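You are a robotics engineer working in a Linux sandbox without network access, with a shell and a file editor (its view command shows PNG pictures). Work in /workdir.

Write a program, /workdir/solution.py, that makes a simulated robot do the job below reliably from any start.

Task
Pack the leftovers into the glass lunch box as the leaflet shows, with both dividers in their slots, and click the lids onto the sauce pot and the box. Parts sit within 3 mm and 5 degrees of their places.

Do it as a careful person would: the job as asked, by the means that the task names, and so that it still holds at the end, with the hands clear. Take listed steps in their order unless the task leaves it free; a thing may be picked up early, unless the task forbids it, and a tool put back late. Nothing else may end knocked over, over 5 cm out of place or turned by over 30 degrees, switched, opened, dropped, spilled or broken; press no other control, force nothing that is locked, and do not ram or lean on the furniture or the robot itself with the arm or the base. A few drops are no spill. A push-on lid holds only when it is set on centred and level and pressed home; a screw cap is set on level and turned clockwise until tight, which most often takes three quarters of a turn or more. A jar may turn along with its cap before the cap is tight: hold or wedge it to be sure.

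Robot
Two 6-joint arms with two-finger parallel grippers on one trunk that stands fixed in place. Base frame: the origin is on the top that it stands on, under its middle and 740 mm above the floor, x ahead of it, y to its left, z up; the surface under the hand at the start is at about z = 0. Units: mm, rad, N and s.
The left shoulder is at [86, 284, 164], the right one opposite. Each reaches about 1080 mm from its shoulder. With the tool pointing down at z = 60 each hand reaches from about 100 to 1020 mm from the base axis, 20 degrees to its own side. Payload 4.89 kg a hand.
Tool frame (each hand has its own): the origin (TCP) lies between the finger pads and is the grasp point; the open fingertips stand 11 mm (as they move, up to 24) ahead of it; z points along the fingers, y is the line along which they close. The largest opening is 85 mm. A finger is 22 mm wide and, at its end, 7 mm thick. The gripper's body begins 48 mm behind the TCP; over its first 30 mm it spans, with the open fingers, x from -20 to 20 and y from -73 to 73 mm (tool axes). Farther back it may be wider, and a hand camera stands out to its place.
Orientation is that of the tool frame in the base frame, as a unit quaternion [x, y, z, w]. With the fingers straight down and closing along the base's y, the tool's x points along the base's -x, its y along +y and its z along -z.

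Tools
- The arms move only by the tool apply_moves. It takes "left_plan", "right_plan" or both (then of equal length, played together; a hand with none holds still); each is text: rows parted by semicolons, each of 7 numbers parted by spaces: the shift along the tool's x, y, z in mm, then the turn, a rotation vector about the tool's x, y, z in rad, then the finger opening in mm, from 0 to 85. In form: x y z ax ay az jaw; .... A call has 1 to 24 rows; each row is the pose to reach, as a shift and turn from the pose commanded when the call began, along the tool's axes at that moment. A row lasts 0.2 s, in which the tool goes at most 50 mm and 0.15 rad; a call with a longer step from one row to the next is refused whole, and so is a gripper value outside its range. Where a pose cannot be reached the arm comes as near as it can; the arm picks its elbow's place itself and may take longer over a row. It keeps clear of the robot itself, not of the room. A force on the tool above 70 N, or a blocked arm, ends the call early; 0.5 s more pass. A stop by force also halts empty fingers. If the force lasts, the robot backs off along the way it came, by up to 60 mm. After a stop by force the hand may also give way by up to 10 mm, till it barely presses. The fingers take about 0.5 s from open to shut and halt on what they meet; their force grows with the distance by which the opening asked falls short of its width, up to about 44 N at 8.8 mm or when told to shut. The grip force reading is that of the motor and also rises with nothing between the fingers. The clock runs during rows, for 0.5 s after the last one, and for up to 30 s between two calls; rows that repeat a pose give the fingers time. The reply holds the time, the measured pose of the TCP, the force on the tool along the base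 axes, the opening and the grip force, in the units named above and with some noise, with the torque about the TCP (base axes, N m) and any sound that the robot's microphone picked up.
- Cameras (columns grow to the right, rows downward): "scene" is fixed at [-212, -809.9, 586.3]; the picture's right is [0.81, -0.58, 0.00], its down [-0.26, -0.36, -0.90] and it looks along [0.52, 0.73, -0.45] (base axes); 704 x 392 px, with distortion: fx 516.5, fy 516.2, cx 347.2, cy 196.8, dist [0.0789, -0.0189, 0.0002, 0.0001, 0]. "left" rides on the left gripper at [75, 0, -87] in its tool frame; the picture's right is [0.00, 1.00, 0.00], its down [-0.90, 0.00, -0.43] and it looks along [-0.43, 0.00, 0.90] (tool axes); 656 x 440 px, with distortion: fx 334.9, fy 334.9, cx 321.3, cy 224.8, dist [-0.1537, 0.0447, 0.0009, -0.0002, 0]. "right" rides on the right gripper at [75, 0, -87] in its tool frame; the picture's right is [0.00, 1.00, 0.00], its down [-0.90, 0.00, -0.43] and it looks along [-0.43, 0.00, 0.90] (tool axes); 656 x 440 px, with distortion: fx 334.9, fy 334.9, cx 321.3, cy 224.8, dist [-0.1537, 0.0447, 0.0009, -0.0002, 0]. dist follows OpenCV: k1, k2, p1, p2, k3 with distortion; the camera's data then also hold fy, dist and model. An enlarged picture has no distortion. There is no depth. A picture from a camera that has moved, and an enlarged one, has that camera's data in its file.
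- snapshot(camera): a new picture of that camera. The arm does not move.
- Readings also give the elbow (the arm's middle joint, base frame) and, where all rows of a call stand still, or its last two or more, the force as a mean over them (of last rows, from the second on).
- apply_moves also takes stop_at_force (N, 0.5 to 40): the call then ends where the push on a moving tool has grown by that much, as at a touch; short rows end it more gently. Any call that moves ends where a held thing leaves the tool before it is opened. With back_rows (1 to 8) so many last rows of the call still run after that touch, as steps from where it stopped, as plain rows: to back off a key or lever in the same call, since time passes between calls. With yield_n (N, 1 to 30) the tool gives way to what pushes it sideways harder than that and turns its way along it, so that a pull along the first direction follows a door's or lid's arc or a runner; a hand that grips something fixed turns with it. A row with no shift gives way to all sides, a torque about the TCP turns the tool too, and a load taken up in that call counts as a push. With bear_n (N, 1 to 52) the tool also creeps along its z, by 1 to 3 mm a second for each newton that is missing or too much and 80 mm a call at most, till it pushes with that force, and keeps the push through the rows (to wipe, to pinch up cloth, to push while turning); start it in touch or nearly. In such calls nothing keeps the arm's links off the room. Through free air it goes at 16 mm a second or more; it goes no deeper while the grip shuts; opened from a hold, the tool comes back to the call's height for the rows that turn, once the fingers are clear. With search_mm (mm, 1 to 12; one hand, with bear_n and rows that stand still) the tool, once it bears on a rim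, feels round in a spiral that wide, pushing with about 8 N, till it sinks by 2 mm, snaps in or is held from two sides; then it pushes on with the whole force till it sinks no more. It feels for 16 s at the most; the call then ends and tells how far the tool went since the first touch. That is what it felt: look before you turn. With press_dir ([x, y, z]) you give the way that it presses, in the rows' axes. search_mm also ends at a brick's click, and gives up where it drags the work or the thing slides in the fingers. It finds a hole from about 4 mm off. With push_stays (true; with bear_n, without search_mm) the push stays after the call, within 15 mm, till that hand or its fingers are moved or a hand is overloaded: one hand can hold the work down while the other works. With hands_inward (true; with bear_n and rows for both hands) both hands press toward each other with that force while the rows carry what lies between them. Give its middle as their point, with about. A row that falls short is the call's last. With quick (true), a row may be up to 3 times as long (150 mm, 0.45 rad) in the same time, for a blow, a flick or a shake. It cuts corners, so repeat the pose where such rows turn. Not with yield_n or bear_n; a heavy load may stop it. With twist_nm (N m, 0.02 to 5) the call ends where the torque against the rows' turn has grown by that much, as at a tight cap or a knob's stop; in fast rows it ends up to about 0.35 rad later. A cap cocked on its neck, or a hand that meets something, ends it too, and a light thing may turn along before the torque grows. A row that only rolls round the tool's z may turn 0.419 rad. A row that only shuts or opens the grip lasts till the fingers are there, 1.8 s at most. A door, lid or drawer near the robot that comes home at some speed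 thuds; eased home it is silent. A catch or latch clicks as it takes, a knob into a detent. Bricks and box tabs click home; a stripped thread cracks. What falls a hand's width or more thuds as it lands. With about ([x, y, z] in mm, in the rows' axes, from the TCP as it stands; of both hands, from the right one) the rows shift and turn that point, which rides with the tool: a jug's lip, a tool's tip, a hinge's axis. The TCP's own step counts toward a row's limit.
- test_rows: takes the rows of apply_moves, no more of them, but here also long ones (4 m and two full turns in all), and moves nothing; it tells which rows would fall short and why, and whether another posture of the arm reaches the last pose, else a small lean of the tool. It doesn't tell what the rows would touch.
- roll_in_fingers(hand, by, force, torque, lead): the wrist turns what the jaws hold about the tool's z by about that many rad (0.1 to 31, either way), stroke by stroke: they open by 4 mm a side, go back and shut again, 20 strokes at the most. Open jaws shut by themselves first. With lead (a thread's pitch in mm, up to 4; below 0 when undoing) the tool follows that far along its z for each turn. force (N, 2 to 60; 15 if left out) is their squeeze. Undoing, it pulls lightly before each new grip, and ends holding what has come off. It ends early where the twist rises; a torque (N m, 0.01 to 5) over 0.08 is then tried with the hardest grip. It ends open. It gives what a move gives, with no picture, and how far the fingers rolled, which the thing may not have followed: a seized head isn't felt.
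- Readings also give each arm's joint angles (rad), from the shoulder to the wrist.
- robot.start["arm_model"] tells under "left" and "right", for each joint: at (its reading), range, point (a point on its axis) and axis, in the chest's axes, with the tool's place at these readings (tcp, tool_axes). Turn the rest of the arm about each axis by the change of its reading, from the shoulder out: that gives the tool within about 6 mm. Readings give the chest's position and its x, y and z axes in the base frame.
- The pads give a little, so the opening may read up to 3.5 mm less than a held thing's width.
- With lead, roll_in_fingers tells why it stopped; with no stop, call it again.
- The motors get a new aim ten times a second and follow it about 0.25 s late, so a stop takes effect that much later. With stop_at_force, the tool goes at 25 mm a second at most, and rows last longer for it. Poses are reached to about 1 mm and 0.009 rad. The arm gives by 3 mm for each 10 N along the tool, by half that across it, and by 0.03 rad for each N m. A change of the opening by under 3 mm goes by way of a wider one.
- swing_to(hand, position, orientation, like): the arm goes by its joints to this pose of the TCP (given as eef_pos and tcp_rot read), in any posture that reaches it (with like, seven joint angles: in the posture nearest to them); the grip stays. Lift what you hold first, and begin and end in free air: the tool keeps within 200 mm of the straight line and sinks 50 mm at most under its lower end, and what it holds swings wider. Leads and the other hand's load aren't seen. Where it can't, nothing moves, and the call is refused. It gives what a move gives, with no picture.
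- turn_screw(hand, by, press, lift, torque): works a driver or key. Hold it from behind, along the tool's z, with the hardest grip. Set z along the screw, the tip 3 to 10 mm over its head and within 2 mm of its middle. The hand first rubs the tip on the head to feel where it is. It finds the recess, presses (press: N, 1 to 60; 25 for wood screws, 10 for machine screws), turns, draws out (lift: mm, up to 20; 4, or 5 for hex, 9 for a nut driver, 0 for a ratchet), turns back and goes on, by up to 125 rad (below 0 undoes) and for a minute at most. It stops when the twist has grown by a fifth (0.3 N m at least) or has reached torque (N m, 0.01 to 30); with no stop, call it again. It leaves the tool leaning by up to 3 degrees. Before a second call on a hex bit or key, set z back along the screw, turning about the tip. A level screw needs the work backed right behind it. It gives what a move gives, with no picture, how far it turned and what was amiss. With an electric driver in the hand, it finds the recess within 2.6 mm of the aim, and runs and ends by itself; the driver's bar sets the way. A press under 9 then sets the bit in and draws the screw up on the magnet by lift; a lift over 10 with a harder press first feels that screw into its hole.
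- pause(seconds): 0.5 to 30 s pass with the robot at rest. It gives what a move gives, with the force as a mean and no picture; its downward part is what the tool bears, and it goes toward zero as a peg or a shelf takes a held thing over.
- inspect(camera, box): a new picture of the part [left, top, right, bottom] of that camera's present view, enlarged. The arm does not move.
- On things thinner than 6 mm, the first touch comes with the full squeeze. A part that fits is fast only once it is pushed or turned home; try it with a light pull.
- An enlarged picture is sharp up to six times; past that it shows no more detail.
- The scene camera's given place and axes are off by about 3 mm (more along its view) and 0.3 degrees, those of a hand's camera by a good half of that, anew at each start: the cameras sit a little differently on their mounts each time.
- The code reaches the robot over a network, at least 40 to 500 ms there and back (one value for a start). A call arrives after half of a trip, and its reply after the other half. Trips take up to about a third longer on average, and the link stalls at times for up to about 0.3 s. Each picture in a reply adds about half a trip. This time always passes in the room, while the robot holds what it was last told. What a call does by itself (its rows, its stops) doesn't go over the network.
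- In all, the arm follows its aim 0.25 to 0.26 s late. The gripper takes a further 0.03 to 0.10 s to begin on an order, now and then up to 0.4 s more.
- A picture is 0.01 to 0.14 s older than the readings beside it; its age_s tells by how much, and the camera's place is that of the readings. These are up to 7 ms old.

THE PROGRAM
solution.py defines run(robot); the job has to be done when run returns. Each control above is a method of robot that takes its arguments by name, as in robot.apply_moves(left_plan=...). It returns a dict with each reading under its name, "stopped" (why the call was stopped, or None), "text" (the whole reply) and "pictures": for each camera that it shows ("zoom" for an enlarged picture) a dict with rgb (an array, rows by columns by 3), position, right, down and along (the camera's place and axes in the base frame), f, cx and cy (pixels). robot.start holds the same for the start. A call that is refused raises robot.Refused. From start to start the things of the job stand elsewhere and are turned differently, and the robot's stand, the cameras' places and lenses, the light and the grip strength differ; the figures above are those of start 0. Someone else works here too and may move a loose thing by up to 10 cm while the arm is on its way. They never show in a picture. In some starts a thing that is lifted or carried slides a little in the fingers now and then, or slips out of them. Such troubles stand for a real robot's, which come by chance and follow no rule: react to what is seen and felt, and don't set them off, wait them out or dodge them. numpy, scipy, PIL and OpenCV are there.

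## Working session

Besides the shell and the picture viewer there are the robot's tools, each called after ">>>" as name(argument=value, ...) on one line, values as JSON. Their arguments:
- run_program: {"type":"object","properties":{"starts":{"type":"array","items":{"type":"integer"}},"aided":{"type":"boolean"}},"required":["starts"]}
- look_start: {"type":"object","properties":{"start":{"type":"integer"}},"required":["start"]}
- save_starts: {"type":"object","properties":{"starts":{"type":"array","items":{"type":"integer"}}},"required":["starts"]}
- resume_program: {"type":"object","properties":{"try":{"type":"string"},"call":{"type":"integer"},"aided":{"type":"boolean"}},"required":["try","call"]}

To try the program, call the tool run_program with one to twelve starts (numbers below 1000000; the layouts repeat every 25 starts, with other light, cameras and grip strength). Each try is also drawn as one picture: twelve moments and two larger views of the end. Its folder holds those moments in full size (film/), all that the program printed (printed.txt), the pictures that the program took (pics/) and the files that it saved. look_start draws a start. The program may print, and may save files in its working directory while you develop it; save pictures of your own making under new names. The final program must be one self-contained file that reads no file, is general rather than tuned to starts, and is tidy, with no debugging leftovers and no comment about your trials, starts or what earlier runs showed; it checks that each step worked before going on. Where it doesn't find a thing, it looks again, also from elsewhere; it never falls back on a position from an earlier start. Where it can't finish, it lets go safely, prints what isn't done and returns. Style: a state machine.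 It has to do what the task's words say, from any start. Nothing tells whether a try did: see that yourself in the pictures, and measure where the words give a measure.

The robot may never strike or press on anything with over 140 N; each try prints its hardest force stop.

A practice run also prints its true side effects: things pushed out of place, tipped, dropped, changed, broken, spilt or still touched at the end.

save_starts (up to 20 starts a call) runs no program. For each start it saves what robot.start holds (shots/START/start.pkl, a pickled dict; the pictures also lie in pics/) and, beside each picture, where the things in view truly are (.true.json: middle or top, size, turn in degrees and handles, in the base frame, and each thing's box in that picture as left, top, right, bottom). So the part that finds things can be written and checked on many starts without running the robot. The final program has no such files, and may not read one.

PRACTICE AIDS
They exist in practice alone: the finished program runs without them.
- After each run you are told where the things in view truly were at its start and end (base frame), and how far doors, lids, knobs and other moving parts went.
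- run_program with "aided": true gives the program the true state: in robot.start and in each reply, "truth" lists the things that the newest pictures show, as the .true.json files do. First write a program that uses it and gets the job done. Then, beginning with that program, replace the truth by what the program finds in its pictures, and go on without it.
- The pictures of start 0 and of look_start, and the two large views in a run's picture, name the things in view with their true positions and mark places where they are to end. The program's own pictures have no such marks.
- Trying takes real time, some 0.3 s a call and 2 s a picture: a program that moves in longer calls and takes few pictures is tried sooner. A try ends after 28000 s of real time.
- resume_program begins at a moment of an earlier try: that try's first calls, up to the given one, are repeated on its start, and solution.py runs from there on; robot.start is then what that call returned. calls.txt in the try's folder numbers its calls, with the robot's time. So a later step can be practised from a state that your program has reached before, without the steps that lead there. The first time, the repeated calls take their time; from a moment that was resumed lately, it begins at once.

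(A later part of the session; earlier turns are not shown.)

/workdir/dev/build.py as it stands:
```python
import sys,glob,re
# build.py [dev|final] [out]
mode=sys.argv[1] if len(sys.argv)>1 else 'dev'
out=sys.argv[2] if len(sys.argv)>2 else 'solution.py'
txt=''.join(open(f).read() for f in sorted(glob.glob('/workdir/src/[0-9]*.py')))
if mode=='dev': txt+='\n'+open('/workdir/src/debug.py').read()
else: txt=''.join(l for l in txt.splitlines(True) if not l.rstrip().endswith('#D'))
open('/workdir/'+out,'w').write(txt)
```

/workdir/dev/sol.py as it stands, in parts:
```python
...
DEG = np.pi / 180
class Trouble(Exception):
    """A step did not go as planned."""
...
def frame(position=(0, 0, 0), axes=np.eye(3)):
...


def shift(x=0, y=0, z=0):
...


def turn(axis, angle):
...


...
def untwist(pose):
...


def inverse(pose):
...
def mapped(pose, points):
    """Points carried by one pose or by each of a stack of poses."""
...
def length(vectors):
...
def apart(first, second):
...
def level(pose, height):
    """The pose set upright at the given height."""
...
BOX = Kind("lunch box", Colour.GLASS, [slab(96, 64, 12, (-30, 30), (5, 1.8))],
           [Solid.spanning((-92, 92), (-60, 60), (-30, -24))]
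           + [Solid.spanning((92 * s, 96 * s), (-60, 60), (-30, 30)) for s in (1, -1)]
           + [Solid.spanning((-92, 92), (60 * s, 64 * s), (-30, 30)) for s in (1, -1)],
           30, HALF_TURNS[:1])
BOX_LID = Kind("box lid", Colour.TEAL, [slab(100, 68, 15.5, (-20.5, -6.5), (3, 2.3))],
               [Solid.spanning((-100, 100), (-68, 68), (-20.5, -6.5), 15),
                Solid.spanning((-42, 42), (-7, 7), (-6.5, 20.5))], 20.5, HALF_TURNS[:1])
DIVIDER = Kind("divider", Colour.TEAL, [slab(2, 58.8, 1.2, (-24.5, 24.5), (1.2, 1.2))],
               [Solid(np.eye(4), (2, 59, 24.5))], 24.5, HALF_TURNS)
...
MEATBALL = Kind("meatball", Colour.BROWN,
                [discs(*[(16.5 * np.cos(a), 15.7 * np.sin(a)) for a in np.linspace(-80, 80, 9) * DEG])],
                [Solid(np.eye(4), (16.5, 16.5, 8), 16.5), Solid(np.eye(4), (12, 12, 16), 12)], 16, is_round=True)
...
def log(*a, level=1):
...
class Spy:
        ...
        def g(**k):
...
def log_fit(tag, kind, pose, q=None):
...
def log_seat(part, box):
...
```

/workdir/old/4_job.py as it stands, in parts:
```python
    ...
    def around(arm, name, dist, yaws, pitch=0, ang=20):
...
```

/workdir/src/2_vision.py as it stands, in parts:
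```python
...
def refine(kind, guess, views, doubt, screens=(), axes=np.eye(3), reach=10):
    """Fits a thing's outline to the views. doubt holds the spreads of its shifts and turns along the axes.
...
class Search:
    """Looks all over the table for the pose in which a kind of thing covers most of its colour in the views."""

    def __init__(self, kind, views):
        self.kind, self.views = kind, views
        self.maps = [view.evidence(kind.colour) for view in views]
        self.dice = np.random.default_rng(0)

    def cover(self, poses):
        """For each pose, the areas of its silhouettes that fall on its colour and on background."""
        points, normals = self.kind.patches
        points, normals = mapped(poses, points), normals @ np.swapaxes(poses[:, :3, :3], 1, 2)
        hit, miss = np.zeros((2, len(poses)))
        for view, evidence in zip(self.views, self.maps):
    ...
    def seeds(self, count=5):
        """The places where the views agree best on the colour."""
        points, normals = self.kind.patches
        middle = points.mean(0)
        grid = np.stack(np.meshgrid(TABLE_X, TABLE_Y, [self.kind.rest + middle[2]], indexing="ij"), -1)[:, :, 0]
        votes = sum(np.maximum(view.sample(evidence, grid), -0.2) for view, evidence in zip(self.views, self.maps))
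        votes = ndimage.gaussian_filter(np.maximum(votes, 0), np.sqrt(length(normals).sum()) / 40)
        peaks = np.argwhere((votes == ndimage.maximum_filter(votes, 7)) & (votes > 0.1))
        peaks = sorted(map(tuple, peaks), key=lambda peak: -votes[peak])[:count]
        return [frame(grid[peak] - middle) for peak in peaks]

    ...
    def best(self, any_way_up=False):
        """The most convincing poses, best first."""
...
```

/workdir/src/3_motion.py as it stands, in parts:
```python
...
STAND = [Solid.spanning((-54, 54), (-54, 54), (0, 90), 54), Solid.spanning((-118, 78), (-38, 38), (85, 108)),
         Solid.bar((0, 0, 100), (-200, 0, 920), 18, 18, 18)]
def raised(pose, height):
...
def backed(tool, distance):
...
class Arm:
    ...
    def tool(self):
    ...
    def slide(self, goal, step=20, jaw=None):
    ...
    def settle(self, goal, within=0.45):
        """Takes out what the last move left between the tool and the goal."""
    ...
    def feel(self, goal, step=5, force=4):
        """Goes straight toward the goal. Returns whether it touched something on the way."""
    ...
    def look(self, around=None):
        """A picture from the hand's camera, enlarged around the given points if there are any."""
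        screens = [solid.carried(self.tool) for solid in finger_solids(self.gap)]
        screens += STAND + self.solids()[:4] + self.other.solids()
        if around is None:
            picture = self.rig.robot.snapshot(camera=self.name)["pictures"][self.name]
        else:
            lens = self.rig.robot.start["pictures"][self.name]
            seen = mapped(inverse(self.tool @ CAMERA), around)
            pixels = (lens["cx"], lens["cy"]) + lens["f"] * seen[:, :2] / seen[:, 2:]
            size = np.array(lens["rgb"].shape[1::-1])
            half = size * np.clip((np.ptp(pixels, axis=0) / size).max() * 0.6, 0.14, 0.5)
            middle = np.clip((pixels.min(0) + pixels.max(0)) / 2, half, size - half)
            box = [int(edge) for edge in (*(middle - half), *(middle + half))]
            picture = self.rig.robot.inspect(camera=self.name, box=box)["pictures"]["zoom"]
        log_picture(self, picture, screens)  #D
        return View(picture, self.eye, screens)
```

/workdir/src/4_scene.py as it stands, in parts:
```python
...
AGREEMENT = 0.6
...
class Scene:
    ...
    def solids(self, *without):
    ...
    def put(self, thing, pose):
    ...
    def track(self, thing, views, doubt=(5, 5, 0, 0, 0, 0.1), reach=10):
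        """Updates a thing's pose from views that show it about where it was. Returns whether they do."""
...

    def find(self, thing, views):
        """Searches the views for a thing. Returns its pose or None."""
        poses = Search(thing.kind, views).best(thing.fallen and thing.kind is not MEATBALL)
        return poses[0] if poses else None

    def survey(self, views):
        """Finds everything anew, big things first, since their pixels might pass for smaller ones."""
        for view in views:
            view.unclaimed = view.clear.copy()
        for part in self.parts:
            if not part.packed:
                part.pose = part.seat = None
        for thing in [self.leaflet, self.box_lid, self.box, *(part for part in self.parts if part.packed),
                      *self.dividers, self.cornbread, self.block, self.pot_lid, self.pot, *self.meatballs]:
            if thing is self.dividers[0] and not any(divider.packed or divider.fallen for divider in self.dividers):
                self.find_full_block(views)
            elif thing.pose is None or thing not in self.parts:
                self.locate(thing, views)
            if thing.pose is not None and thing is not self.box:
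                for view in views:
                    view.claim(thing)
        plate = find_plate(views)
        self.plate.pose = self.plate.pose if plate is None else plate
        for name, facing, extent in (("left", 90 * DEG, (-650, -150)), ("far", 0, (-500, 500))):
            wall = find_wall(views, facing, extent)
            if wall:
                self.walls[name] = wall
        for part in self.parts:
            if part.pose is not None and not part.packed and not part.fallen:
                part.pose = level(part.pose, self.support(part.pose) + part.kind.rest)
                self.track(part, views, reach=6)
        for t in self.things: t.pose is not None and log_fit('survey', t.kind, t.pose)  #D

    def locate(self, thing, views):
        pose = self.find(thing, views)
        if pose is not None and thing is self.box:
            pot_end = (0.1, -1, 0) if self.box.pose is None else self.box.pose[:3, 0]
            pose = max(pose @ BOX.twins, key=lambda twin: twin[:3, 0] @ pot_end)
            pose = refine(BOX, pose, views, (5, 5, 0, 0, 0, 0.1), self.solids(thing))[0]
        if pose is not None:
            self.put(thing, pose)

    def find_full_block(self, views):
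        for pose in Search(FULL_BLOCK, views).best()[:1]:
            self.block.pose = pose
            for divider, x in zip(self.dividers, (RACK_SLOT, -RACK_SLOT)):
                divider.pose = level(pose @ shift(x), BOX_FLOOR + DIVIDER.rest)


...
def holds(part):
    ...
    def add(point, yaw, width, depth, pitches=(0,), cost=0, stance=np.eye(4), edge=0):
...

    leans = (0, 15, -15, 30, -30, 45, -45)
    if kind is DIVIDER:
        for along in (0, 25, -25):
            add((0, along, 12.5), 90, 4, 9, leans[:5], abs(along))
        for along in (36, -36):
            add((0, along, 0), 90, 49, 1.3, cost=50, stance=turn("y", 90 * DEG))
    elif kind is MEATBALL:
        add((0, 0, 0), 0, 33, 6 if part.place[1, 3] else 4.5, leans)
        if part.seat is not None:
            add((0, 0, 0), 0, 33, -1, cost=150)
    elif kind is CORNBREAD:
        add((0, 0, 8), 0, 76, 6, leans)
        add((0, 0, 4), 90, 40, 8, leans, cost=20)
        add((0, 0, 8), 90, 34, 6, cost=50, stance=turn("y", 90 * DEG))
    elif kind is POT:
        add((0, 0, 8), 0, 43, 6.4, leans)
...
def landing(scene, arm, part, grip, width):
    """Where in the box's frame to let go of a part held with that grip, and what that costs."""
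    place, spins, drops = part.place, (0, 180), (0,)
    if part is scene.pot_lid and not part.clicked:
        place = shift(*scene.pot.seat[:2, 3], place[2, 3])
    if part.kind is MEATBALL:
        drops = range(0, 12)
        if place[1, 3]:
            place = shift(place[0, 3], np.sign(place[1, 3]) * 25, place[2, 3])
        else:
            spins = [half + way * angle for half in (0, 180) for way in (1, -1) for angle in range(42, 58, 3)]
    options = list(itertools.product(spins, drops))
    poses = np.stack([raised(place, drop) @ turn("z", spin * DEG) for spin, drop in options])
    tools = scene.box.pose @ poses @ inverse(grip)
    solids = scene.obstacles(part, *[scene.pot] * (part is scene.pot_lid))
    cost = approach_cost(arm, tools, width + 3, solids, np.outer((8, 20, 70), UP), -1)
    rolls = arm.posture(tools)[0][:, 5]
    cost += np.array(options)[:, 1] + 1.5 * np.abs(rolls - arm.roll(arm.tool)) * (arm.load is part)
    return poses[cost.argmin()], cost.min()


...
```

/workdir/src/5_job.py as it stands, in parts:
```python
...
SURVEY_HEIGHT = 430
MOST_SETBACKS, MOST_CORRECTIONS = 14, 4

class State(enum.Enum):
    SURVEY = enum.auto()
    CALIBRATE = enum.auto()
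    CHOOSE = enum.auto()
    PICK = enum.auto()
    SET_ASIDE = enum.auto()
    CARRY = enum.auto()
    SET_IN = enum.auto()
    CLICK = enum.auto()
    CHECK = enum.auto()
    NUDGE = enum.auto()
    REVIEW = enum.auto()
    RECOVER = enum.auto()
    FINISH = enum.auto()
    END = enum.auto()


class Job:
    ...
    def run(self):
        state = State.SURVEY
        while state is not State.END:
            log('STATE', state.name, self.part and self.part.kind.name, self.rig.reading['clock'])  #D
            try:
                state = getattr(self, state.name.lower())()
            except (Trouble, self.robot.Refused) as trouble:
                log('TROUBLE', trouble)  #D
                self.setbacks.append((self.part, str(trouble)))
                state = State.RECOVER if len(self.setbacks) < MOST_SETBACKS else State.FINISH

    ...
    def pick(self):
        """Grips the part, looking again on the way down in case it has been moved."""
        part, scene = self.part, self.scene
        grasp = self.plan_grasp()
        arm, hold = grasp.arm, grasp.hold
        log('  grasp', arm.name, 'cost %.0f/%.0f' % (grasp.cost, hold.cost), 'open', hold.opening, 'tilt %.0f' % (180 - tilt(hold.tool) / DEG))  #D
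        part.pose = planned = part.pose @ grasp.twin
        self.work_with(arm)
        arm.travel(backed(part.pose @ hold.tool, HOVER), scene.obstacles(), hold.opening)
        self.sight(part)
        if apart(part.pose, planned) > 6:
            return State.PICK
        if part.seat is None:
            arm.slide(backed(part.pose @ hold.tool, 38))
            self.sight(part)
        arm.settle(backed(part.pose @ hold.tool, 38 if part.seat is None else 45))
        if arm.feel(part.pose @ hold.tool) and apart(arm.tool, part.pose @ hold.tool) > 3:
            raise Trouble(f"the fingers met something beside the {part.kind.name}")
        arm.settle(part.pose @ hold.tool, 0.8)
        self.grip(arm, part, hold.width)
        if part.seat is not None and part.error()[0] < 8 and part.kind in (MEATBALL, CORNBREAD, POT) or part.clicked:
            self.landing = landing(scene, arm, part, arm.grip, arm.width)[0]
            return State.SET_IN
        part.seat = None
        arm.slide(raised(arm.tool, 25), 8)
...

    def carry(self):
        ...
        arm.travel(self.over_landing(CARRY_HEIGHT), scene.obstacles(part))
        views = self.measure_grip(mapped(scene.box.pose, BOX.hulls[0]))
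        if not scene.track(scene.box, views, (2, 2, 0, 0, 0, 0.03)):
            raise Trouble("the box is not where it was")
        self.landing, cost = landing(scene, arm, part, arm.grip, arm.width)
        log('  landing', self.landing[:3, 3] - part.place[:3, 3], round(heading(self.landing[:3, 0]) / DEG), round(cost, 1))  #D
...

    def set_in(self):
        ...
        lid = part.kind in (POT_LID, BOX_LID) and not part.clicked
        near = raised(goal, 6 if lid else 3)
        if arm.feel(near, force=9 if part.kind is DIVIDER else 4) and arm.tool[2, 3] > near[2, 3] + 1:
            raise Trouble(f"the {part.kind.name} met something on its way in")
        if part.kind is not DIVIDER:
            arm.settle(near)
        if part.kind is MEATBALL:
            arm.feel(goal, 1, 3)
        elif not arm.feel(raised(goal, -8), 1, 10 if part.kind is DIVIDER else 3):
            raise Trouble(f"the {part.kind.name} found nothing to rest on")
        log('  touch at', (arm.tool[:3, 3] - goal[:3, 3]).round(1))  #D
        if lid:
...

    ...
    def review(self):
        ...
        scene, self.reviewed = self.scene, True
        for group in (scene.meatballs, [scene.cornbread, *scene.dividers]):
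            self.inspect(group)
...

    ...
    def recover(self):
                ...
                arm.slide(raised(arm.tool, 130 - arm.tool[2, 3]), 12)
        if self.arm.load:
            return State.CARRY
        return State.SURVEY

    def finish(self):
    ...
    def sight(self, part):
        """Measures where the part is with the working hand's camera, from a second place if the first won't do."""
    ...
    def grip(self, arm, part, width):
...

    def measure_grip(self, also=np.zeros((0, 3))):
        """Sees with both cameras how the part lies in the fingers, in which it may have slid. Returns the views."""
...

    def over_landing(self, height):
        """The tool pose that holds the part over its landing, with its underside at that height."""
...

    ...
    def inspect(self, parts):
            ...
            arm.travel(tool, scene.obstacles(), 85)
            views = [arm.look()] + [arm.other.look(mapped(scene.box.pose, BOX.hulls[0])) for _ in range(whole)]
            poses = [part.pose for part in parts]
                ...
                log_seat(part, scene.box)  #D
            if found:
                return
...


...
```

```bash
cd /workdir; cat > dev/ed.py <<'E'
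def sub(f, *pairs):
    p='/workdir/src/'+f; s=open(p).read()
    for a,b in zip(pairs[::2],pairs[1::2]):
        assert s.count(a)==1,(s.count(a),a)
        s=s.replace(a,b)
    open(p,'w').write(s)
def between(f,a,b,new):
    p='/workdir/src/'+f; s=open(p).read()
    assert s.count(a)==1,(s.count(a),a)
    i=s.index(a); j=s.index(b,i+1)
    open(p,'w').write(s[:i]+new+s[j:])
E
cd dev; python3 - <<'E'
from ed import *
sub('2_vision.py','''    """Looks all over the table for the pose in which a kind of thing covers most of its colour in the views."""

    def __init__(self, kind, views):
        self.kind, self.views = kind, views
''','''    """Looks for the pose in which a kind of thing covers most of its colour in the views.

    It looks all over the table, or within reach of a pose.
    """

    def __init__(self, kind, views, around=np.eye(4), reach=np.inf):
        self.kind, self.views, self.around, self.reach = kind, views, around, reach
''','''        peaks = np.argwhere((votes == ndimage.maximum_filter(votes, 7)) & (votes > 0.1))
''','''        votes[length(grid - self.around[:3, 3]) > self.reach] = 0
        peaks = np.argwhere((votes == ndimage.maximum_filter(votes, 7)) & (votes > 0.1))
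''')
between('4_scene.py','    def find(self, thing, views):','    def survey(','')
between('4_scene.py','    def locate(self, thing, views):','    def find_full_block','''    def locate(self, thing, views):
        """Searches the views for a thing, near its last pose if it has one."""
        near = () if thing.pose is None else (thing.pose, 140)
        for pose in Search(thing.kind, views, *near).best(thing.fallen and thing.kind is not MEATBALL)[:1]:
            if thing is self.box:
                pot_end = thing.pose[:3, 0] if near else (0.1, -1, 0)
                pose = max(pose @ BOX.twins, key=lambda twin: twin[:3, 0] @ pot_end)
                pose = refine(BOX, pose, views, (5, 5, 0, 0, 0, 0.1), self.solids(thing))[0]
            if not near or apart(pose, thing.pose) > 6:
                self.put(thing, pose)

''')
sub('4_scene.py','''    place, spins, drops = part.place, (0, 180), (0,)
''','''    place, spins, drops, shortcomings = part.place, (0, 180), (0,), (0,)
''','''            place = shift(place[0, 3], np.sign(place[1, 3]) * 25, place[2, 3])
''','''            spins, drops, shortcomings = (0, 90, 180, 270), (0, 3, 6, 9, 11), (14, 22, 26)
''','''    options = list(itertools.product(spins, drops))
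    poses = np.stack([raised(place, drop) @ turn("z", spin * DEG) for spin, drop in options])
''','''    options = np.array(list(itertools.product(spins, drops, shortcomings)))
    poses = np.stack([shift(0, -np.sign(place[1, 3]) * short, drop) @ place @ turn("z", spin * DEG)
                      for spin, drop, short in options])
''','''cost += np.array(options)[:, 1] + 1.5''','''cost += options @ (0, 2, 0.5) + 1.5''',
'''        add((0, 0, 0), 0, 33, 6 if part.place[1, 3] else 4.5, leans)''','''        add((0, 0, 0), 0, 33, 7 if part.place[1, 3] else 4.5, leans)''')
sub('5_job.py','''        if part.seat is None:
            arm.slide(backed(part.pose @ hold.tool, 38))
            self.sight(part)
''','''        if part.seat is None:
            planned = part.pose
            arm.slide(backed(part.pose @ hold.tool, 38))
            self.sight(part)
            if apart(part.pose, planned) > 3:
                return State.PICK
''','''        views = self.measure_grip(mapped(scene.box.pose, BOX.hulls[0]))
        if not scene.track(scene.box, views, (2, 2, 0, 0, 0, 0.03)):
            raise Trouble("the box is not where it was")
''','''        close = arm.look()
        if part is not scene.box_lid and not scene.track(scene.box, [close], (1, 1, 0, 0, 0, 0.01), 6):
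            raise Trouble("the box is not where it was")
        self.measure_grip([close, self.side_view()])
''','''        near = raised(goal, 6 if lid else 3)
        if arm.feel(near, force=9 if part.kind is DIVIDER else 4) and arm.tool[2, 3] > near[2, 3] + 1:
            raise Trouble(f"the {part.kind.name} met something on its way in")
        if part.kind is not DIVIDER:
            arm.settle(near)
''','''        near = raised(goal, 6 if lid else 3)
        if part.kind is DIVIDER:
            self.thread_divider()
            goal = raised(arm.tool, goal[2, 3] - arm.tool[2, 3])
            near = raised(goal, 3)
        if arm.feel(near, force=9 if part.kind in (DIVIDER, BOX_LID) else 4) and arm.tool[2, 3] > near[2, 3] + 1:
            raise Trouble(f"the {part.kind.name} met something on its way in")
        if part.kind not in (DIVIDER, BOX_LID):
            arm.settle(near)
''','''[scene.cornbread, *scene.dividers]''','''[scene.cornbread, scene.pot_lid]''',
'''        if self.arm.load:
            return State.CARRY
''','''        if self.arm.load:
            self.scene.locate(self.scene.box, [arm.look() for arm in self.rig.arms])
            return State.CARRY
''','''        state = State.SURVEY
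        while state is not State.END:
''','''        state, steps = State.SURVEY, itertools.count()
        while state is not State.END:
            if len(self.setbacks) > MOST_SETBACKS or next(steps) > MOST_STEPS:
                state = State.FINISH
''','''State.RECOVER if len(self.setbacks) < MOST_SETBACKS else State.FINISH''','State.RECOVER',
'MOST_SETBACKS, MOST_CORRECTIONS = 14, 4','MOST_STEPS, MOST_SETBACKS, MOST_CORRECTIONS = 200, 8, 4')
between('5_job.py','    def measure_grip(','    def over_landing','''    def side_view(self):
        """The idle hand's picture of the box and the part, trued up by the box, whose place is known better."""
        box = self.scene.box
        view = self.arm.other.look(np.concatenate([mapped(each.pose, each.kind.hulls[0]) for each in (box, self.part)]))
        seen, agreement = refine(BOX, box.pose, [view], (5, 5, 0, 0, 0, 0), self.scene.solids(box))
        if agreement is not None and (agreement < AGREEMENT or apart(seen, box.pose) > 7):
            raise Trouble("the box is not where it was")
        view.mount = box.pose @ inverse(seen) @ view.mount
        return view

    def measure_grip(self, views):
        """Sees whether the part has slid in the fingers."""
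        arm, part = self.arm, self.part
        swing = 0 if part.kind is MEATBALL else 1
        doubt = (3, 0.4, 4, 0.01 * swing, 0.06 * swing, 0.01 * swing * (not part.kind.is_round))
        pose, agreement = refine(part.kind, part.pose, views, doubt, self.scene.solids(part), arm.tool[:3, :3])
        log_fit('held', part.kind, pose, agreement)  #D
        log_fit('prior', part.kind, part.pose, agreement)  #D
        if not agreement or agreement < AGREEMENT:
            raise Trouble(f"the {part.kind.name} is not seen in the fingers")
        swung = length(untwist(inverse(part.pose) @ pose)[3:])
        if apart(pose, part.pose) > 2.3 or swung * part.kind.radius > 1.6:
            log('  SLID', (untwist(inverse(arm.tool) @ pose @ inverse(arm.grip) @ frame(arm.grip[:3, 3])) - [*arm.grip[:3, 3], 0, 0, 0]).round(3))  #D
            part.pose, arm.grip = pose, inverse(arm.tool) @ pose

    def thread_divider(self):
        """Gets the divider's ends in past the rim, which leaves them a millimetre each."""
        arm, start = self.arm, self.arm.tool
        for offset in (0, 1.3, -1.3, 2.6, -2.6):
            above = frame(offset * self.scene.box.pose[:3, 1]) @ start
            arm.settle(above)
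            if not arm.feel(raised(above, -12), 2):
                return
            log('  RIM', offset)  #D
        raise Trouble("the divider does not go in past the rim")

''')
between('5_job.py','''            views = [arm.look()] + [arm.other''','''            if found:''','''            views, poses = [arm.look()], [part.pose for part in parts]
            if whole:
                found = scene.track(scene.box_lid, views, (4, 4, 3, 0.02, 0.02, 0.06), 8)
                pose = scene.box_lid.pose
                if scene.box_lid.clicked:
                    twins = level(pose, BOX.rest) @ BOX.twins
                    scene.put(scene.box, max(twins, key=lambda twin: twin[:3, 0] @ scene.box.pose[:3, 0]))
                scene.box_lid.pose = pose
            else:
                found = scene.track(scene.box, views, (2, 2, 0, 0, 0, 0.03))
                for part, pose in zip(parts, poses):
                    part.pose = level(pose, (scene.box.pose @ part.place)[2, 3])
                    found = found and scene.track(part, views, (4, 4, 0, 0, 0, 0.06), 8)
            for part in parts:
                part.seat = inverse(scene.box.pose) @ part.pose
                if part.kind is DIVIDER:
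                    part.seat[1, 3] = np.clip(part.seat[1, 3], -1, 1)
                log_seat(part, scene.box)  #D
''')
sub('3_motion.py','''        screens += STAND + self.solids()[:4] + self.other.solids()
''','''        screens += STAND + self.solids()[:4] + self.other.solids()
''')
E
cd ..; python3 dev/build.py dev; python3 -c "import solution"; cat > dev/sum.py <<'E'
import sys,glob,re
# sum.py RUN : one compact block a start
for d in sorted(glob.glob(f'/workdir/runs/{sys.argv[1]}_*'),key=lambda d:int(re.findall(r'\d+',d)[-1])):
    L=open(d+'/log.txt').read().split('\n'); out=[]; seats=[]
    for l in L:
        w=l.split()
        if len(w)<2: continue
        if w[1] in('TROUBLE','SLID','RIM','NOTE'): out.append(' '.join(w)[:150].replace('TROUBLE ','').replace('the ',''))
        if w[1]=='STATE' and w[2] in('SET_ASIDE','HAND_OVER','STUDY'): out.append(' '.join(w[:1]+w[2:-1]))
        if w[1]=='mv' and 'thud' in l: out.append(w[0]+' thud')
        if w[1]=='SEAT':
            v=[[float(x) for x in g.split()] for g in re.findall(r'\[([^\]]*)\]',l)]
            seats.append(w[2][0]+'/'.join('%.1f'%((a[0]**2+a[1]**2)**.5) for a in v))
    print('##',d.split('/')[-1],L[-2].split()[0],' '.join(seats)); 
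    if out: print('    ','; '.join(out))
E
```

```text
(no output)
```

>>> run_program(starts=[0,1,2,4,5,6,7,8,9,10,11,13], aided=true)

```text
start 0: the program ran to its end; ended at 325 s after 216 calls; force stops 0; side effects: none; picture: runs/015_start0/film.png
truly, at the start (base frame, mm): glass lunch box middle [368.0, -19.0, 30.0], turned 43.0 degrees; divider middle [297.0, 145.0, 31.0], turned -71.0 degrees; meatball middle [125.0, 235.0, 16.0], turned -66.0 degrees; meatball middle [460.0, 130.0, 16.0], turned -84.0 degrees; meatball middle [497.0, 366.0, 21.0], turned 16.0 degrees; cornbread middle [233.0, 447.0, 17.0], turned -37.0 degrees; sauce pot lid middle [436.0, -231.0, 6.0], turned 102.0 degrees; lunch box lid middle [444.0, -378.0, 21.0], turned 161.0 degrees; supper plate middle [421.0, 370.0, 10.0], turned -82.0 degrees; leaflet middle [614.0, 9.0, 133.0], turned -93.0 degrees; drying block middle [289.0, 167.0, 12.0], turned -71.0 degrees
truly, at the end (base frame, mm): glass lunch box middle [368.0, -19.0, 30.0], turned 43.0 degrees; divider middle [346.0, -40.0, 31.0], turned -137.0 degrees; divider middle [391.0, 1.0, 31.0], turned 43.0 degrees; meatball middle [125.0, 235.0, 16.0], turned -66.0 degrees; meatball middle [389.0, 53.0, 22.0], turned -30.0 degrees; meatball middle [379.0, 202.0, 16.0], turned 146.0 degrees; cornbread middle [233.0, 447.0, 17.0], turned -37.0 degrees; sauce pot middle [135.0, -124.0, 18.0], turned 157.0 degrees; sauce pot lid middle [436.0, -231.0, 6.0], turned 102.0 degrees; lunch box lid middle [444.0, -378.0, 21.0], turned 161.0 degrees; supper plate middle [421.0, 370.0, 10.0], turned -82.0 degrees; drying block middle [290.0, 166.0, 12.0], turned -71.0 degrees
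Not done: meatball, meatball, cornbread, sauce pot, pot lid, box lid. Last trouble: the box is not where it was.
setbacks [('meatball', 'no hand can get at the meatball'), ('meatball', 'the box is not where it was'), ('meatball', 'the box is not where it was'), ('meatball', 'the box is not where it was'), ('meatball', 'the box is not where it was'), ('meatball', 'the box is not where it was'), ('meatball', 'the box is not where it was'), ('meatball', 'the box is not where it was'), ('meatball', 'the box is not where it was')] None

start 1: the program ran to its end; ended at 641 s after 354 calls; force stops 0; side effects: none; picture: runs/015_start1/film.png
truly, at the start (base frame, mm): glass lunch box middle [384.0, 38.0, 30.0], turned 13.0 degrees; divider middle [233.0, 230.0, 31.0], turned -89.0 degrees; divider middle [234.0, 182.0, 31.0], turned -89.0 degrees; meatball middle [509.0, 404.0, 21.0], turned -94.0 degrees; meatball middle [499.0, 537.0, 16.0], turned -8.0 degrees; meatball middle [441.0, 453.0, 21.0], turned -13.0 degrees; cornbread middle [166.0, 61.0, 17.0], turned 170.0 degrees; sauce pot middle [216.0, -104.0, 18.0], turned 115.0 degrees; sauce pot lid middle [329.0, -101.0, 6.0], turned -177.0 degrees; lunch box lid middle [265.0, -301.0, 21.0], turned -49.0 degrees; leaflet middle [620.0, -10.0, 133.0], turned -90.0 degrees; supper plate middle [445.0, 385.0, 10.0], turned -93.0 degrees
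truly, at the end (base frame, mm): glass lunch box middle [384.0, 37.0, 30.0], turned 13.0 degrees; divider middle [414.0, 43.0, 31.0], turned 13.0 degrees; divider middle [354.0, 29.0, 31.0], turned -167.0 degrees; meatball middle [450.0, 35.0, 22.0], turned -130.0 degrees; meatball middle [499.0, 537.0, 16.0], turned -8.0 degrees; meatball middle [436.0, 88.0, 22.0], turned -91.0 degrees; cornbread middle [166.0, 61.0, 17.0], turned 170.0 degrees; sauce pot middle [216.0, -104.0, 18.0], turned 115.0 degrees; sauce pot lid middle [329.0, -101.0, 6.0], turned -177.0 degrees; lunch box lid middle [265.0, -301.0, 21.0], turned -49.0 degrees; supper plate middle [445.0, 385.0, 10.0], turned -93.0 degrees; drying block middle [234.0, 205.0, 12.0], turned -89.0 degrees
Not done: meatball, meatball, cornbread, sauce pot, pot lid, box lid. Last trouble: no hand can get at the meatball.
setbacks [('meatball', 'the meatball is not where it was'), ('meatball', 'the fingers met something beside the meatball'), ('meatball', 'no hand can get at the meatball'), ('meatball', 'no hand can get at the meatball'), ('meatball', 'no hand can get at the meatball'), ('meatball', 'no hand can get at the meatball'), ('meatball', 'no hand can get at the meatball'), ('meatball', 'the fingers met something beside the meatball'), ('meatball', 'no hand can get at the meatball')] None

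start 2: the program ran to its end; ended at 332 s after 213 calls; force stops 0; side effects: none; picture: runs/015_start2/film.png
truly, at the start (base frame, mm): glass lunch box middle [363.0, -159.0, 30.0], turned -88.0 degrees; divider middle [287.0, 113.0, 31.0], turned -118.0 degrees; divider middle [265.0, 71.0, 31.0], turned -118.0 degrees; meatball middle [434.0, 183.0, 16.0], turned 118.0 degrees; meatball middle [293.0, 373.0, 21.0], turned 169.0 degrees; meatball middle [424.0, 517.0, 16.0], turned 23.0 degrees; cornbread middle [505.0, 297.0, 17.0], turned -19.0 degrees; sauce pot middle [205.0, -91.0, 18.0], turned -43.0 degrees; sauce pot lid middle [423.0, 63.0, 6.0], turned 124.0 degrees; lunch box lid middle [255.0, -437.0, 21.0], turned 43.0 degrees; leaflet middle [618.0, -5.0, 133.0], turned -89.0 degrees; supper plate middle [360.0, 342.0, 10.0], turned -90.0 degrees; drying block middle [276.0, 92.0, 12.0], turned -118.0 degrees
truly, at the end (base frame, mm): glass lunch box middle [364.0, -161.0, 30.0], turned -87.0 degrees; divider middle [363.0, -130.0, 31.0], turned -87.0 degrees; divider middle [366.0, -192.0, 31.0], turned -87.0 degrees; meatball middle [323.0, -100.0, 22.0], turned 93.0 degrees; meatball middle [365.0, 2.0, 16.0], turned -100.0 degrees; meatball middle [424.0, 517.0, 16.0], turned 23.0 degrees; cornbread middle [505.0, 297.0, 17.0], turned -19.0 degrees; sauce pot middle [205.0, -91.0, 18.0], turned -43.0 degrees; sauce pot lid middle [423.0, 63.0, 6.0], turned 124.0 degrees; lunch box lid middle [255.0, -437.0, 21.0], turned 43.0 degrees; supper plate middle [360.0, 342.0, 10.0], turned -90.0 degrees; drying block middle [276.0, 92.0, 12.0], turned -118.0 degrees; leaflet middle [618.0, -5.0, 133.0], turned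 -89.0 degrees
Not done: meatball, meatball, cornbread, sauce pot, pot lid, box lid. Last trouble: the box is not where it was.
setbacks [('meatball', 'the box is not where it was'), ('meatball', 'the box is not where it was'), ('meatball', 'the box is not where it was'), ('meatball', 'the box is not where it was'), ('meatball', 'the box is not where it was'), ('meatball', 'the box is not where it was'), ('meatball', 'the box is not where it was'), ('meatball', 'the box is not where it was'), ('meatball', 'the box is not where it was')] None

start 4: the program ran to its end; ended at 482 s after 277 calls; force stops 0; side effects: none; picture: runs/015_start4/film.png
truly, at the start (base frame, mm): glass lunch box middle [290.0, -130.0, 30.0], turned 170.0 degrees; divider middle [251.0, 124.0, 31.0], turned -85.0 degrees; divider middle [255.0, 76.0, 31.0], turned -85.0 degrees; meatball middle [328.0, 228.0, 21.0], turned 86.0 degrees; meatball middle [414.0, 149.0, 16.0], turned -165.0 degrees; meatball middle [449.0, 304.0, 16.0], turned 111.0 degrees; cornbread middle [66.0, 103.0, 17.0], turned -95.0 degrees; sauce pot middle [114.0, -102.0, 18.0], turned -96.0 degrees; sauce pot lid middle [399.0, 21.0, 6.0], turned -46.0 degrees; lunch box lid middle [343.0, -386.0, 21.0], turned -12.0 degrees; leaflet middle [576.0, -10.0, 133.0], turned -90.0 degrees; supper plate middle [310.0, 292.0, 10.0], turned -90.0 degrees
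truly, at the end (base frame, mm): glass lunch box middle [289.0, -131.0, 30.0], turned 170.0 degrees; divider middle [258.0, -126.0, 31.0], turned 170.0 degrees; divider middle [319.0, -136.0, 31.0], turned 170.0 degrees; meatball middle [230.0, -103.0, 22.0], turned -46.0 degrees; meatball middle [220.0, -157.0, 22.0], turned 66.0 degrees; meatball middle [449.0, 304.0, 16.0], turned 111.0 degrees; cornbread middle [66.0, 103.0, 17.0], turned -95.0 degrees; sauce pot middle [114.0, -102.0, 18.0], turned -96.0 degrees; sauce pot lid middle [399.0, 21.0, 6.0], turned -46.0 degrees; lunch box lid middle [343.0, -386.0, 21.0], turned -12.0 degrees; supper plate middle [310.0, 292.0, 10.0], turned -90.0 degrees; drying block middle [253.0, 100.0, 12.0], turned -85.0 degrees; leaflet middle [576.0, -10.0, 133.0], turned -90.0 degrees
Not done: meatball, meatball, cornbread, sauce pot, pot lid, box lid.
setbacks [] None

start 5: the program ran to its end; ended at 588 s after 347 calls; force stops 0; side effects: none; picture: runs/015_start5/film.png
truly, at the start (base frame, mm): glass lunch box middle [369.0, 42.0, 30.0], turned 9.0 degrees; divider middle [186.0, 252.0, 31.0], turned -55.0 degrees; divider middle [213.0, 212.0, 31.0], turned -55.0 degrees; meatball middle [522.0, 438.0, 16.0], turned 33.0 degrees; meatball middle [473.0, 562.0, 16.0], turned 85.0 degrees; meatball middle [364.0, 437.0, 21.0], turned 97.0 degrees; cornbread middle [329.0, 230.0, 17.0], turned 52.0 degrees; sauce pot middle [400.0, -101.0, 18.0], turned -32.0 degrees; sauce pot lid middle [181.0, 69.0, 6.0], turned 19.0 degrees; lunch box lid middle [200.0, -177.0, 21.0], turned 19.0 degrees; supper plate middle [359.0, 435.0, 10.0], turned -90.0 degrees; leaflet middle [607.0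, 171.0, 133.0], turned -89.0 degrees; drying block middle [199.0, 232.0, 12.0], turned -55.0 degrees
truly, at the end (base frame, mm): glass lunch box middle [369.0, 42.0, 30.0], turned 9.0 degrees; divider middle [338.0, 38.0, 31.0], turned 9.0 degrees; divider middle [399.0, 46.0, 31.0], turned 9.0 degrees; meatball middle [432.0, 34.0, 22.0], turned 43.0 degrees; meatball middle [473.0, 562.0, 16.0], turned 85.0 degrees; meatball middle [425.0, 91.0, 22.0], turned 93.0 degrees; cornbread middle [329.0, 230.0, 17.0], turned 52.0 degrees; sauce pot middle [400.0, -101.0, 18.0], turned -32.0 degrees; sauce pot lid middle [181.0, 69.0, 6.0], turned 19.0 degrees; lunch box lid middle [200.0, -177.0, 21.0], turned 19.0 degrees; supper plate middle [359.0, 435.0, 10.0], turned -90.0 degrees; leaflet middle [607.0, 171.0, 133.0], turned -89.0 degrees; drying block middle [200.0, 231.0, 12.0], turned -55.0 degrees
Not done: meatball, meatball, cornbread, sauce pot, pot lid, box lid. Last trouble: no hand can get at the meatball.
setbacks [('meatball', 'the fingers met something beside the meatball'), ('meatball', 'no hand can get at the meatball'), ('meatball', 'no hand can get at the meatball'), ('meatball', 'no hand can get at the meatball'), ('meatball', 'no hand can get at the meatball'), ('meatball', 'no hand can get at the meatball'), ('meatball', 'the fingers met something beside the meatball'), ('meatball', 'no hand can get at the meatball'), ('meatball', 'no hand can get at the meatball')] None

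start 6: the program ran to its end; ended at 564 s after 317 calls; force stops 0; side effects: none; picture: runs/015_start6/film.png
truly, at the start (base frame, mm): glass lunch box middle [220.0, -40.0, 30.0], turned 167.0 degrees; divider middle [224.0, 149.0, 31.0], turned -72.0 degrees; divider middle [239.0, 104.0, 31.0], turned -72.0 degrees; meatball middle [411.0, 139.0, 16.0], turned 165.0 degrees; meatball middle [601.0, 382.0, 16.0], turned -75.0 degrees; cornbread middle [84.0, 160.0, 17.0], turned -95.0 degrees; sauce pot middle [392.0, -59.0, 18.0], turned 173.0 degrees; sauce pot lid middle [402.0, 24.0, 6.0], turned -3.0 degrees; lunch box lid middle [287.0, -300.0, 21.0], turned -30.0 degrees; leaflet middle [619.0, -78.0, 133.0], turned -88.0 degrees; supper plate middle [360.0, 342.0, 10.0], turned -90.0 degrees; drying block middle [231.0, 127.0, 12.0], turned -72.0 degrees
truly, at the end (base frame, mm): glass lunch box middle [223.0, -39.0, 30.0], turned 167.0 degrees; divider middle [253.0, -45.0, 31.0], turned -13.0 degrees; divider middle [193.0, -32.0, 31.0], turned -13.0 degrees; meatball middle [168.0, -15.0, 22.0], turned -152.0 degrees; meatball middle [153.0, -64.0, 22.0], turned 57.0 degrees; meatball middle [340.0, 121.0, 16.0], turned 20.0 degrees; cornbread middle [84.0, 160.0, 17.0], turned -95.0 degrees; sauce pot middle [392.0, -59.0, 18.0], turned 173.0 degrees; sauce pot lid middle [402.0, 24.0, 6.0], turned -3.0 degrees; lunch box lid middle [287.0, -300.0, 21.0], turned -30.0 degrees; supper plate middle [360.0, 342.0, 10.0], turned -90.0 degrees; drying block middle [232.0, 126.0, 12.0], turned -72.0 degrees
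Not done: meatball, meatball, cornbread, sauce pot, pot lid, box lid. Last trouble: the meatball met something on its way in.
setbacks [('meatball', 'the fingers met something beside the meatball'), ('meatball', 'the meatball met something on its way in'), ('meatball', 'the meatball met something on its way in'), ('meatball', 'the meatball met something on its way in'), ('meatball', 'the meatball met something on its way in'), ('meatball', 'the meatball met something on its way in'), ('meatball', 'the meatball met something on its way in'), ('meatball', 'the meatball met something on its way in'), ('meatball', 'the meatball met something on its way in')] None

start 7: the program ran to its end; ended at 556 s after 291 calls; force stops 0; side effects: none; picture: runs/015_start7/film.png
truly, at the start (base frame, mm): glass lunch box middle [205.0, 15.0, 30.0], turned -177.0 degrees; divider middle [218.0, 188.0, 31.0], turned -88.0 degrees; divider middle [220.0, 140.0, 31.0], turned -88.0 degrees; meatball middle [386.0, 22.0, 16.0], turned -44.0 degrees; meatball middle [471.0, 241.0, 16.0], turned -100.0 degrees; meatball middle [363.0, 403.0, 21.0], turned -144.0 degrees; cornbread middle [173.0, 313.0, 17.0], turned -166.0 degrees; sauce pot middle [220.0, -133.0, 18.0], turned 29.0 degrees; sauce pot lid middle [367.0, -206.0, 6.0], turned -64.0 degrees; lunch box lid middle [345.0, -400.0, 21.0], turned 159.0 degrees; leaflet middle [627.0, -2.0, 133.0], turned -92.0 degrees; supper plate middle [418.0, 376.0, 10.0], turned -87.0 degrees; drying block middle [219.0, 164.0, 12.0], turned -88.0 degrees
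truly, at the end (base frame, mm): glass lunch box middle [258.0, 37.0, 30.0], turned 172.0 degrees; divider middle [288.0, 32.0, 31.0], turned 172.0 degrees; divider middle [227.0, 42.0, 31.0], turned 172.0 degrees; meatball middle [201.0, 63.0, 22.0], turned -137.0 degrees; meatball middle [188.0, 6.0, 22.0], turned 140.0 degrees; meatball middle [320.0, 140.0, 16.0], turned 108.0 degrees; cornbread middle [173.0, 313.0, 17.0], turned -166.0 degrees; sauce pot middle [220.0, -133.0, 18.0], turned 29.0 degrees; sauce pot lid middle [367.0, -206.0, 6.0], turned -64.0 degrees; lunch box lid middle [345.0, -400.0, 21.0], turned 159.0 degrees; supper plate middle [418.0, 376.0, 10.0], turned -87.0 degrees; drying block middle [219.0, 163.0, 12.0], turned -89.0 degrees
Not done: meatball, meatball, cornbread, sauce pot, pot lid, box lid. Last trouble: the meatball met something on its way in.
setbacks [('meatball', 'the fingers met something beside the meatball'), ('meatball', 'the meatball met something on its way in'), ('meatball', 'the meatball met something on its way in'), ('meatball', 'the meatball met something on its way in'), ('meatball', 'the meatball met something on its way in'), ('meatball', 'the meatball met something on its way in'), ('meatball', 'the meatball met something on its way in'), ('meatball', 'the meatball met something on its way in'), ('meatball', 'the meatball met something on its way in')] None

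start 8: the program ran to its end; ended at 389 s after 247 calls; force stops 0; side effects: none; picture: runs/015_start8/film.png
truly, at the start (base frame, mm): glass lunch box middle [267.0, -10.0, 30.0], turned 179.0 degrees; divider middle [291.0, 253.0, 31.0], turned -74.0 degrees; divider middle [304.0, 207.0, 31.0], turned -74.0 degrees; meatball middle [355.0, 102.0, 16.0], turned -164.0 degrees; meatball middle [293.0, 445.0, 16.0], turned 97.0 degrees; meatball middle [195.0, 233.0, 16.0], turned -14.0 degrees; cornbread middle [510.0, 427.0, 22.0], turned -126.0 degrees; sauce pot middle [456.0, -249.0, 18.0], turned 5.0 degrees; sauce pot lid middle [442.0, 170.0, 6.0], turned -134.0 degrees; lunch box lid middle [245.0, -330.0, 21.0], turned -32.0 degrees; leaflet middle [623.0, 33.0, 133.0], turned -92.0 degrees; supper plate middle [496.0, 400.0, 10.0], turned -73.0 degrees; drying block middle [298.0, 230.0, 12.0], turned -74.0 degrees
truly, at the end (base frame, mm): glass lunch box middle [257.0, 45.0, 30.0], turned 178.0 degrees; divider middle [288.0, 44.0, 31.0], turned 179.0 degrees; divider middle [226.0, 47.0, 31.0], turned -2.0 degrees; meatball middle [192.0, 7.0, 22.0], turned 73.0 degrees; meatball middle [196.0, 197.0, 16.0], turned -144.0 degrees; meatball middle [195.0, 233.0, 16.0], turned -14.0 degrees; cornbread middle [510.0, 427.0, 22.0], turned -126.0 degrees; sauce pot middle [456.0, -249.0, 18.0], turned 5.0 degrees; sauce pot lid middle [442.0, 170.0, 6.0], turned -134.0 degrees; lunch box lid middle [245.0, -330.0, 21.0], turned -32.0 degrees; supper plate middle [496.0, 400.0, 10.0], turned -73.0 degrees; drying block middle [298.0, 228.0, 12.0], turned -74.0 degrees
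Not done: meatball, meatball, cornbread, sauce pot, pot lid, box lid. Last trouble: the meatball met something on its way in.
setbacks [('meatball', 'the meatball met something on its way in'), ('meatball', 'the meatball met something on its way in'), ('meatball', 'the meatball met something on its way in'), ('meatball', 'the meatball met something on its way in'), ('meatball', 'the meatball met something on its way in'), ('meatball', 'the meatball met something on its way in'), ('meatball', 'the meatball met something on its way in'), ('meatball', 'the meatball met something on its way in'), ('meatball', 'the meatball met something on its way in')] None

start 9: the program ran to its end; ended at 407 s after 225 calls; force stops 0; side effects: none; picture: runs/015_start9/film.png
truly, at the start (base frame, mm): glass lunch box middle [402.0, -85.0, 30.0], turned -12.0 degrees; divider middle [415.0, 168.0, 31.0], turned -109.0 degrees; divider middle [400.0, 122.0, 31.0], turned -109.0 degrees; meatball middle [463.0, 247.0, 16.0], turned 12.0 degrees; meatball middle [561.0, 426.0, 16.0], turned -34.0 degrees; cornbread middle [103.0, 226.0, 17.0], turned -102.0 degrees; sauce pot middle [212.0, 29.0, 18.0], turned -164.0 degrees; sauce pot lid middle [485.0, -399.0, 6.0], turned -26.0 degrees; lunch box lid middle [281.0, -335.0, 21.0], turned -101.0 degrees; leaflet middle [633.0, -32.0, 133.0], turned -91.0 degrees; supper plate middle [360.0, 342.0, 10.0], turned -90.0 degrees; drying block middle [407.0, 145.0, 12.0], turned -109.0 degrees
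truly, at the end (base frame, mm): glass lunch box middle [347.0, -77.0, 30.0], turned -3.0 degrees; divider middle [379.0, -79.0, 31.0], turned 177.0 degrees; divider middle [317.0, -76.0, 31.0], turned 177.0 degrees; meatball middle [374.0, 493.0, 16.0], turned -63.0 degrees; meatball middle [282.0, -112.0, 22.0], turned 31.0 degrees; meatball middle [228.0, -58.0, 16.0], turned -98.0 degrees; cornbread middle [103.0, 226.0, 17.0], turned -102.0 degrees; sauce pot middle [212.0, 29.0, 18.0], turned -164.0 degrees; sauce pot lid middle [485.0, -399.0, 6.0], turned -26.0 degrees; lunch box lid middle [281.0, -335.0, 21.0], turned -101.0 degrees; supper plate middle [360.0, 342.0, 10.0], turned -90.0 degrees; drying block middle [407.0, 144.0, 12.0], turned -109.0 degrees
Not done: meatball, meatball, cornbread, sauce pot, pot lid, box lid. Last trouble: the meatball met something on its way in.
setbacks [('meatball', 'the meatball met something on its way in'), ('meatball', 'the meatball met something on its way in'), ('meatball', 'the meatball met something on its way in'), ('meatball', 'the meatball met something on its way in'), ('meatball', 'the meatball met something on its way in'), ('meatball', 'the meatball met something on its way in'), ('meatball', 'the meatball met something on its way in'), ('meatball', 'the meatball met something on its way in'), ('meatball', 'the meatball met something on its way in')] None

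start 10: the program ran to its end; ended at 2854 s after 1276 calls; force stops 0; side effects: none; picture: runs/015_start10/film.png
truly, at the start (base frame, mm): glass lunch box middle [205.0, -11.0, 30.0], turned -55.0 degrees; divider middle [228.0, 197.0, 31.0], turned -76.0 degrees; divider middle [240.0, 151.0, 31.0], turned -76.0 degrees; meatball middle [469.0, 316.0, 16.0], turned -79.0 degrees; meatball middle [427.0, 150.0, 16.0], turned -16.0 degrees; cornbread middle [393.0, -21.0, 17.0], turned 26.0 degrees; sauce pot lid middle [441.0, -151.0, 6.0], turned -179.0 degrees; lunch box lid middle [390.0, -298.0, 21.0], turned -163.0 degrees; leaflet middle [632.0, -9.0, 133.0], turned -89.0 degrees; supper plate middle [360.0, 392.0, 10.0], turned -90.0 degrees; drying block middle [234.0, 174.0, 12.0], turned -76.0 degrees
truly, at the end (base frame, mm): glass lunch box middle [229.0, 4.0, 30.0], turned -56.0 degrees; divider middle [212.0, 30.0, 31.0], turned -56.0 degrees; divider middle [247.0, -22.0, 31.0], turned -56.0 degrees; meatball middle [158.0, 33.0, 22.0], turned 52.0 degrees; meatball middle [469.0, 316.0, 16.0], turned -79.0 degrees; meatball middle [420.0, 141.0, 16.0], turned -10.0 degrees; cornbread middle [393.0, -21.0, 17.0], turned 26.0 degrees; sauce pot middle [133.0, -169.0, 18.0], turned 4.0 degrees; sauce pot lid middle [441.0, -151.0, 6.0], turned -179.0 degrees; lunch box lid middle [390.0, -298.0, 21.0], turned -163.0 degrees; supper plate middle [360.0, 392.0, 10.0], turned -90.0 degrees; drying block middle [234.0, 173.0, 12.0], turned -76.0 degrees
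Not done: meatball, meatball, meatball, cornbread, sauce pot, pot lid, box lid. Last trouble: the meatball is not seen in its place.
setbacks [('meatball', 'the meatball is not seen in its place')] None

start 11: the program ran to its end; ended at 521 s after 314 calls; force stops 0; side effects: none; picture: runs/015_start11/film.png
truly, at the start (base frame, mm): glass lunch box middle [377.0, -1.0, 30.0], turned 91.0 degrees; divider middle [219.0, 291.0, 31.0], turned -76.0 degrees; divider middle [231.0, 244.0, 31.0], turned -76.0 degrees; meatball middle [251.0, 604.0, 16.0], turned 71.0 degrees; meatball middle [292.0, 135.0, 16.0], turned -115.0 degrees; meatball middle [394.0, 545.0, 16.0], turned 24.0 degrees; cornbread middle [543.0, 340.0, 17.0], turned -133.0 degrees; sauce pot middle [143.0, 22.0, 18.0], turned 5.0 degrees; sauce pot lid middle [240.0, -37.0, 6.0], turned 81.0 degrees; lunch box lid middle [324.0, -300.0, 21.0], turned 160.0 degrees; leaflet middle [567.0, 61.0, 133.0], turned -88.0 degrees; supper plate middle [310.0, 442.0, 10.0], turned -90.0 degrees; drying block middle [225.0, 268.0, 12.0], turned -76.0 degrees
truly, at the end (base frame, mm): glass lunch box middle [377.0, -1.0, 30.0], turned 91.0 degrees; divider middle [377.0, -32.0, 31.0], turned -89.0 degrees; divider middle [376.0, 31.0, 31.0], turned -89.0 degrees; meatball middle [251.0, 604.0, 16.0], turned 71.0 degrees; meatball middle [338.0, 63.0, 22.0], turned 157.0 degrees; meatball middle [392.0, 62.0, 22.0], turned -55.0 degrees; cornbread middle [543.0, 340.0, 17.0], turned -133.0 degrees; sauce pot middle [143.0, 22.0, 18.0], turned 5.0 degrees; sauce pot lid middle [240.0, -37.0, 6.0], turned 81.0 degrees; lunch box lid middle [324.0, -300.0, 21.0],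 turned 160.0 degrees; supper plate middle [310.0, 442.0, 10.0], turned -90.0 degrees; drying block middle [225.0, 268.0, 12.0], turned -76.0 degrees; leaflet middle [567.0, 61.0, 133.0], turned -88.0 degrees
Not done: meatball, meatball, cornbread, sauce pot, pot lid, box lid. Last trouble: the fingers met something beside the meatball.
setbacks [('meatball', 'the fingers met something beside the meatball'), ('meatball', 'the fingers met something beside the meatball')] None

start 13: the program ran to its end; ended at 544 s after 331 calls; force stops 0; side effects: none; picture: runs/015_start13/film.png
truly, at the start (base frame, mm): glass lunch box middle [290.0, 3.0, 30.0], turned -162.0 degrees; divider middle [356.0, 185.0, 31.0], turned -76.0 degrees; divider middle [368.0, 138.0, 31.0], turned -76.0 degrees; meatball middle [467.0, 112.0, 16.0], turned 104.0 degrees; cornbread middle [554.0, 308.0, 17.0], turned -1.0 degrees; sauce pot middle [478.0, -103.0, 18.0], turned -87.0 degrees; sauce pot lid middle [421.0, -191.0, 6.0], turned 87.0 degrees; lunch box lid middle [444.0, -337.0, 21.0], turned 176.0 degrees; leaflet middle [624.0, -15.0, 133.0], turned -90.0 degrees; supper plate middle [360.0, 342.0, 10.0], turned -90.0 degrees; drying block middle [362.0, 161.0, 12.0], turned -76.0 degrees
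truly, at the end (base frame, mm): glass lunch box middle [290.0, 3.0, 30.0], turned -162.0 degrees; divider middle [261.0, -6.0, 31.0], turned 18.0 degrees; divider middle [319.0, 12.0, 31.0], turned -162.0 degrees; meatball middle [352.0, 5.0, 22.0], turned 127.0 degrees; meatball middle [138.0, 88.0, 16.0], turned -94.0 degrees; meatball middle [336.0, 60.0, 22.0], turned 161.0 degrees; cornbread middle [554.0, 308.0, 17.0], turned -1.0 degrees; sauce pot middle [478.0, -103.0, 18.0], turned -87.0 degrees; sauce pot lid middle [421.0, -191.0, 6.0], turned 87.0 degrees; lunch box lid middle [444.0, -337.0, 21.0], turned 176.0 degrees; supper plate middle [360.0, 342.0, 10.0], turned -90.0 degrees; drying block middle [362.0, 162.0, 12.0], turned -76.0 degrees
Not done: meatball, meatball, cornbread, sauce pot, pot lid, box lid. Last trouble: no hand can get at the meatball.
setbacks [('meatball', 'the fingers met something beside the meatball'), ('meatball', 'no hand can get at the meatball'), ('meatball', 'no hand can get at the meatball'), ('meatball', 'no hand can get at the meatball'), ('meatball', 'no hand can get at the meatball'), ('meatball', 'no hand can get at the meatball'), ('meatball', 'no hand can get at the meatball'), ('meatball', 'no hand can get at the meatball'), ('meatball', 'no hand can get at the meatball')] None
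```

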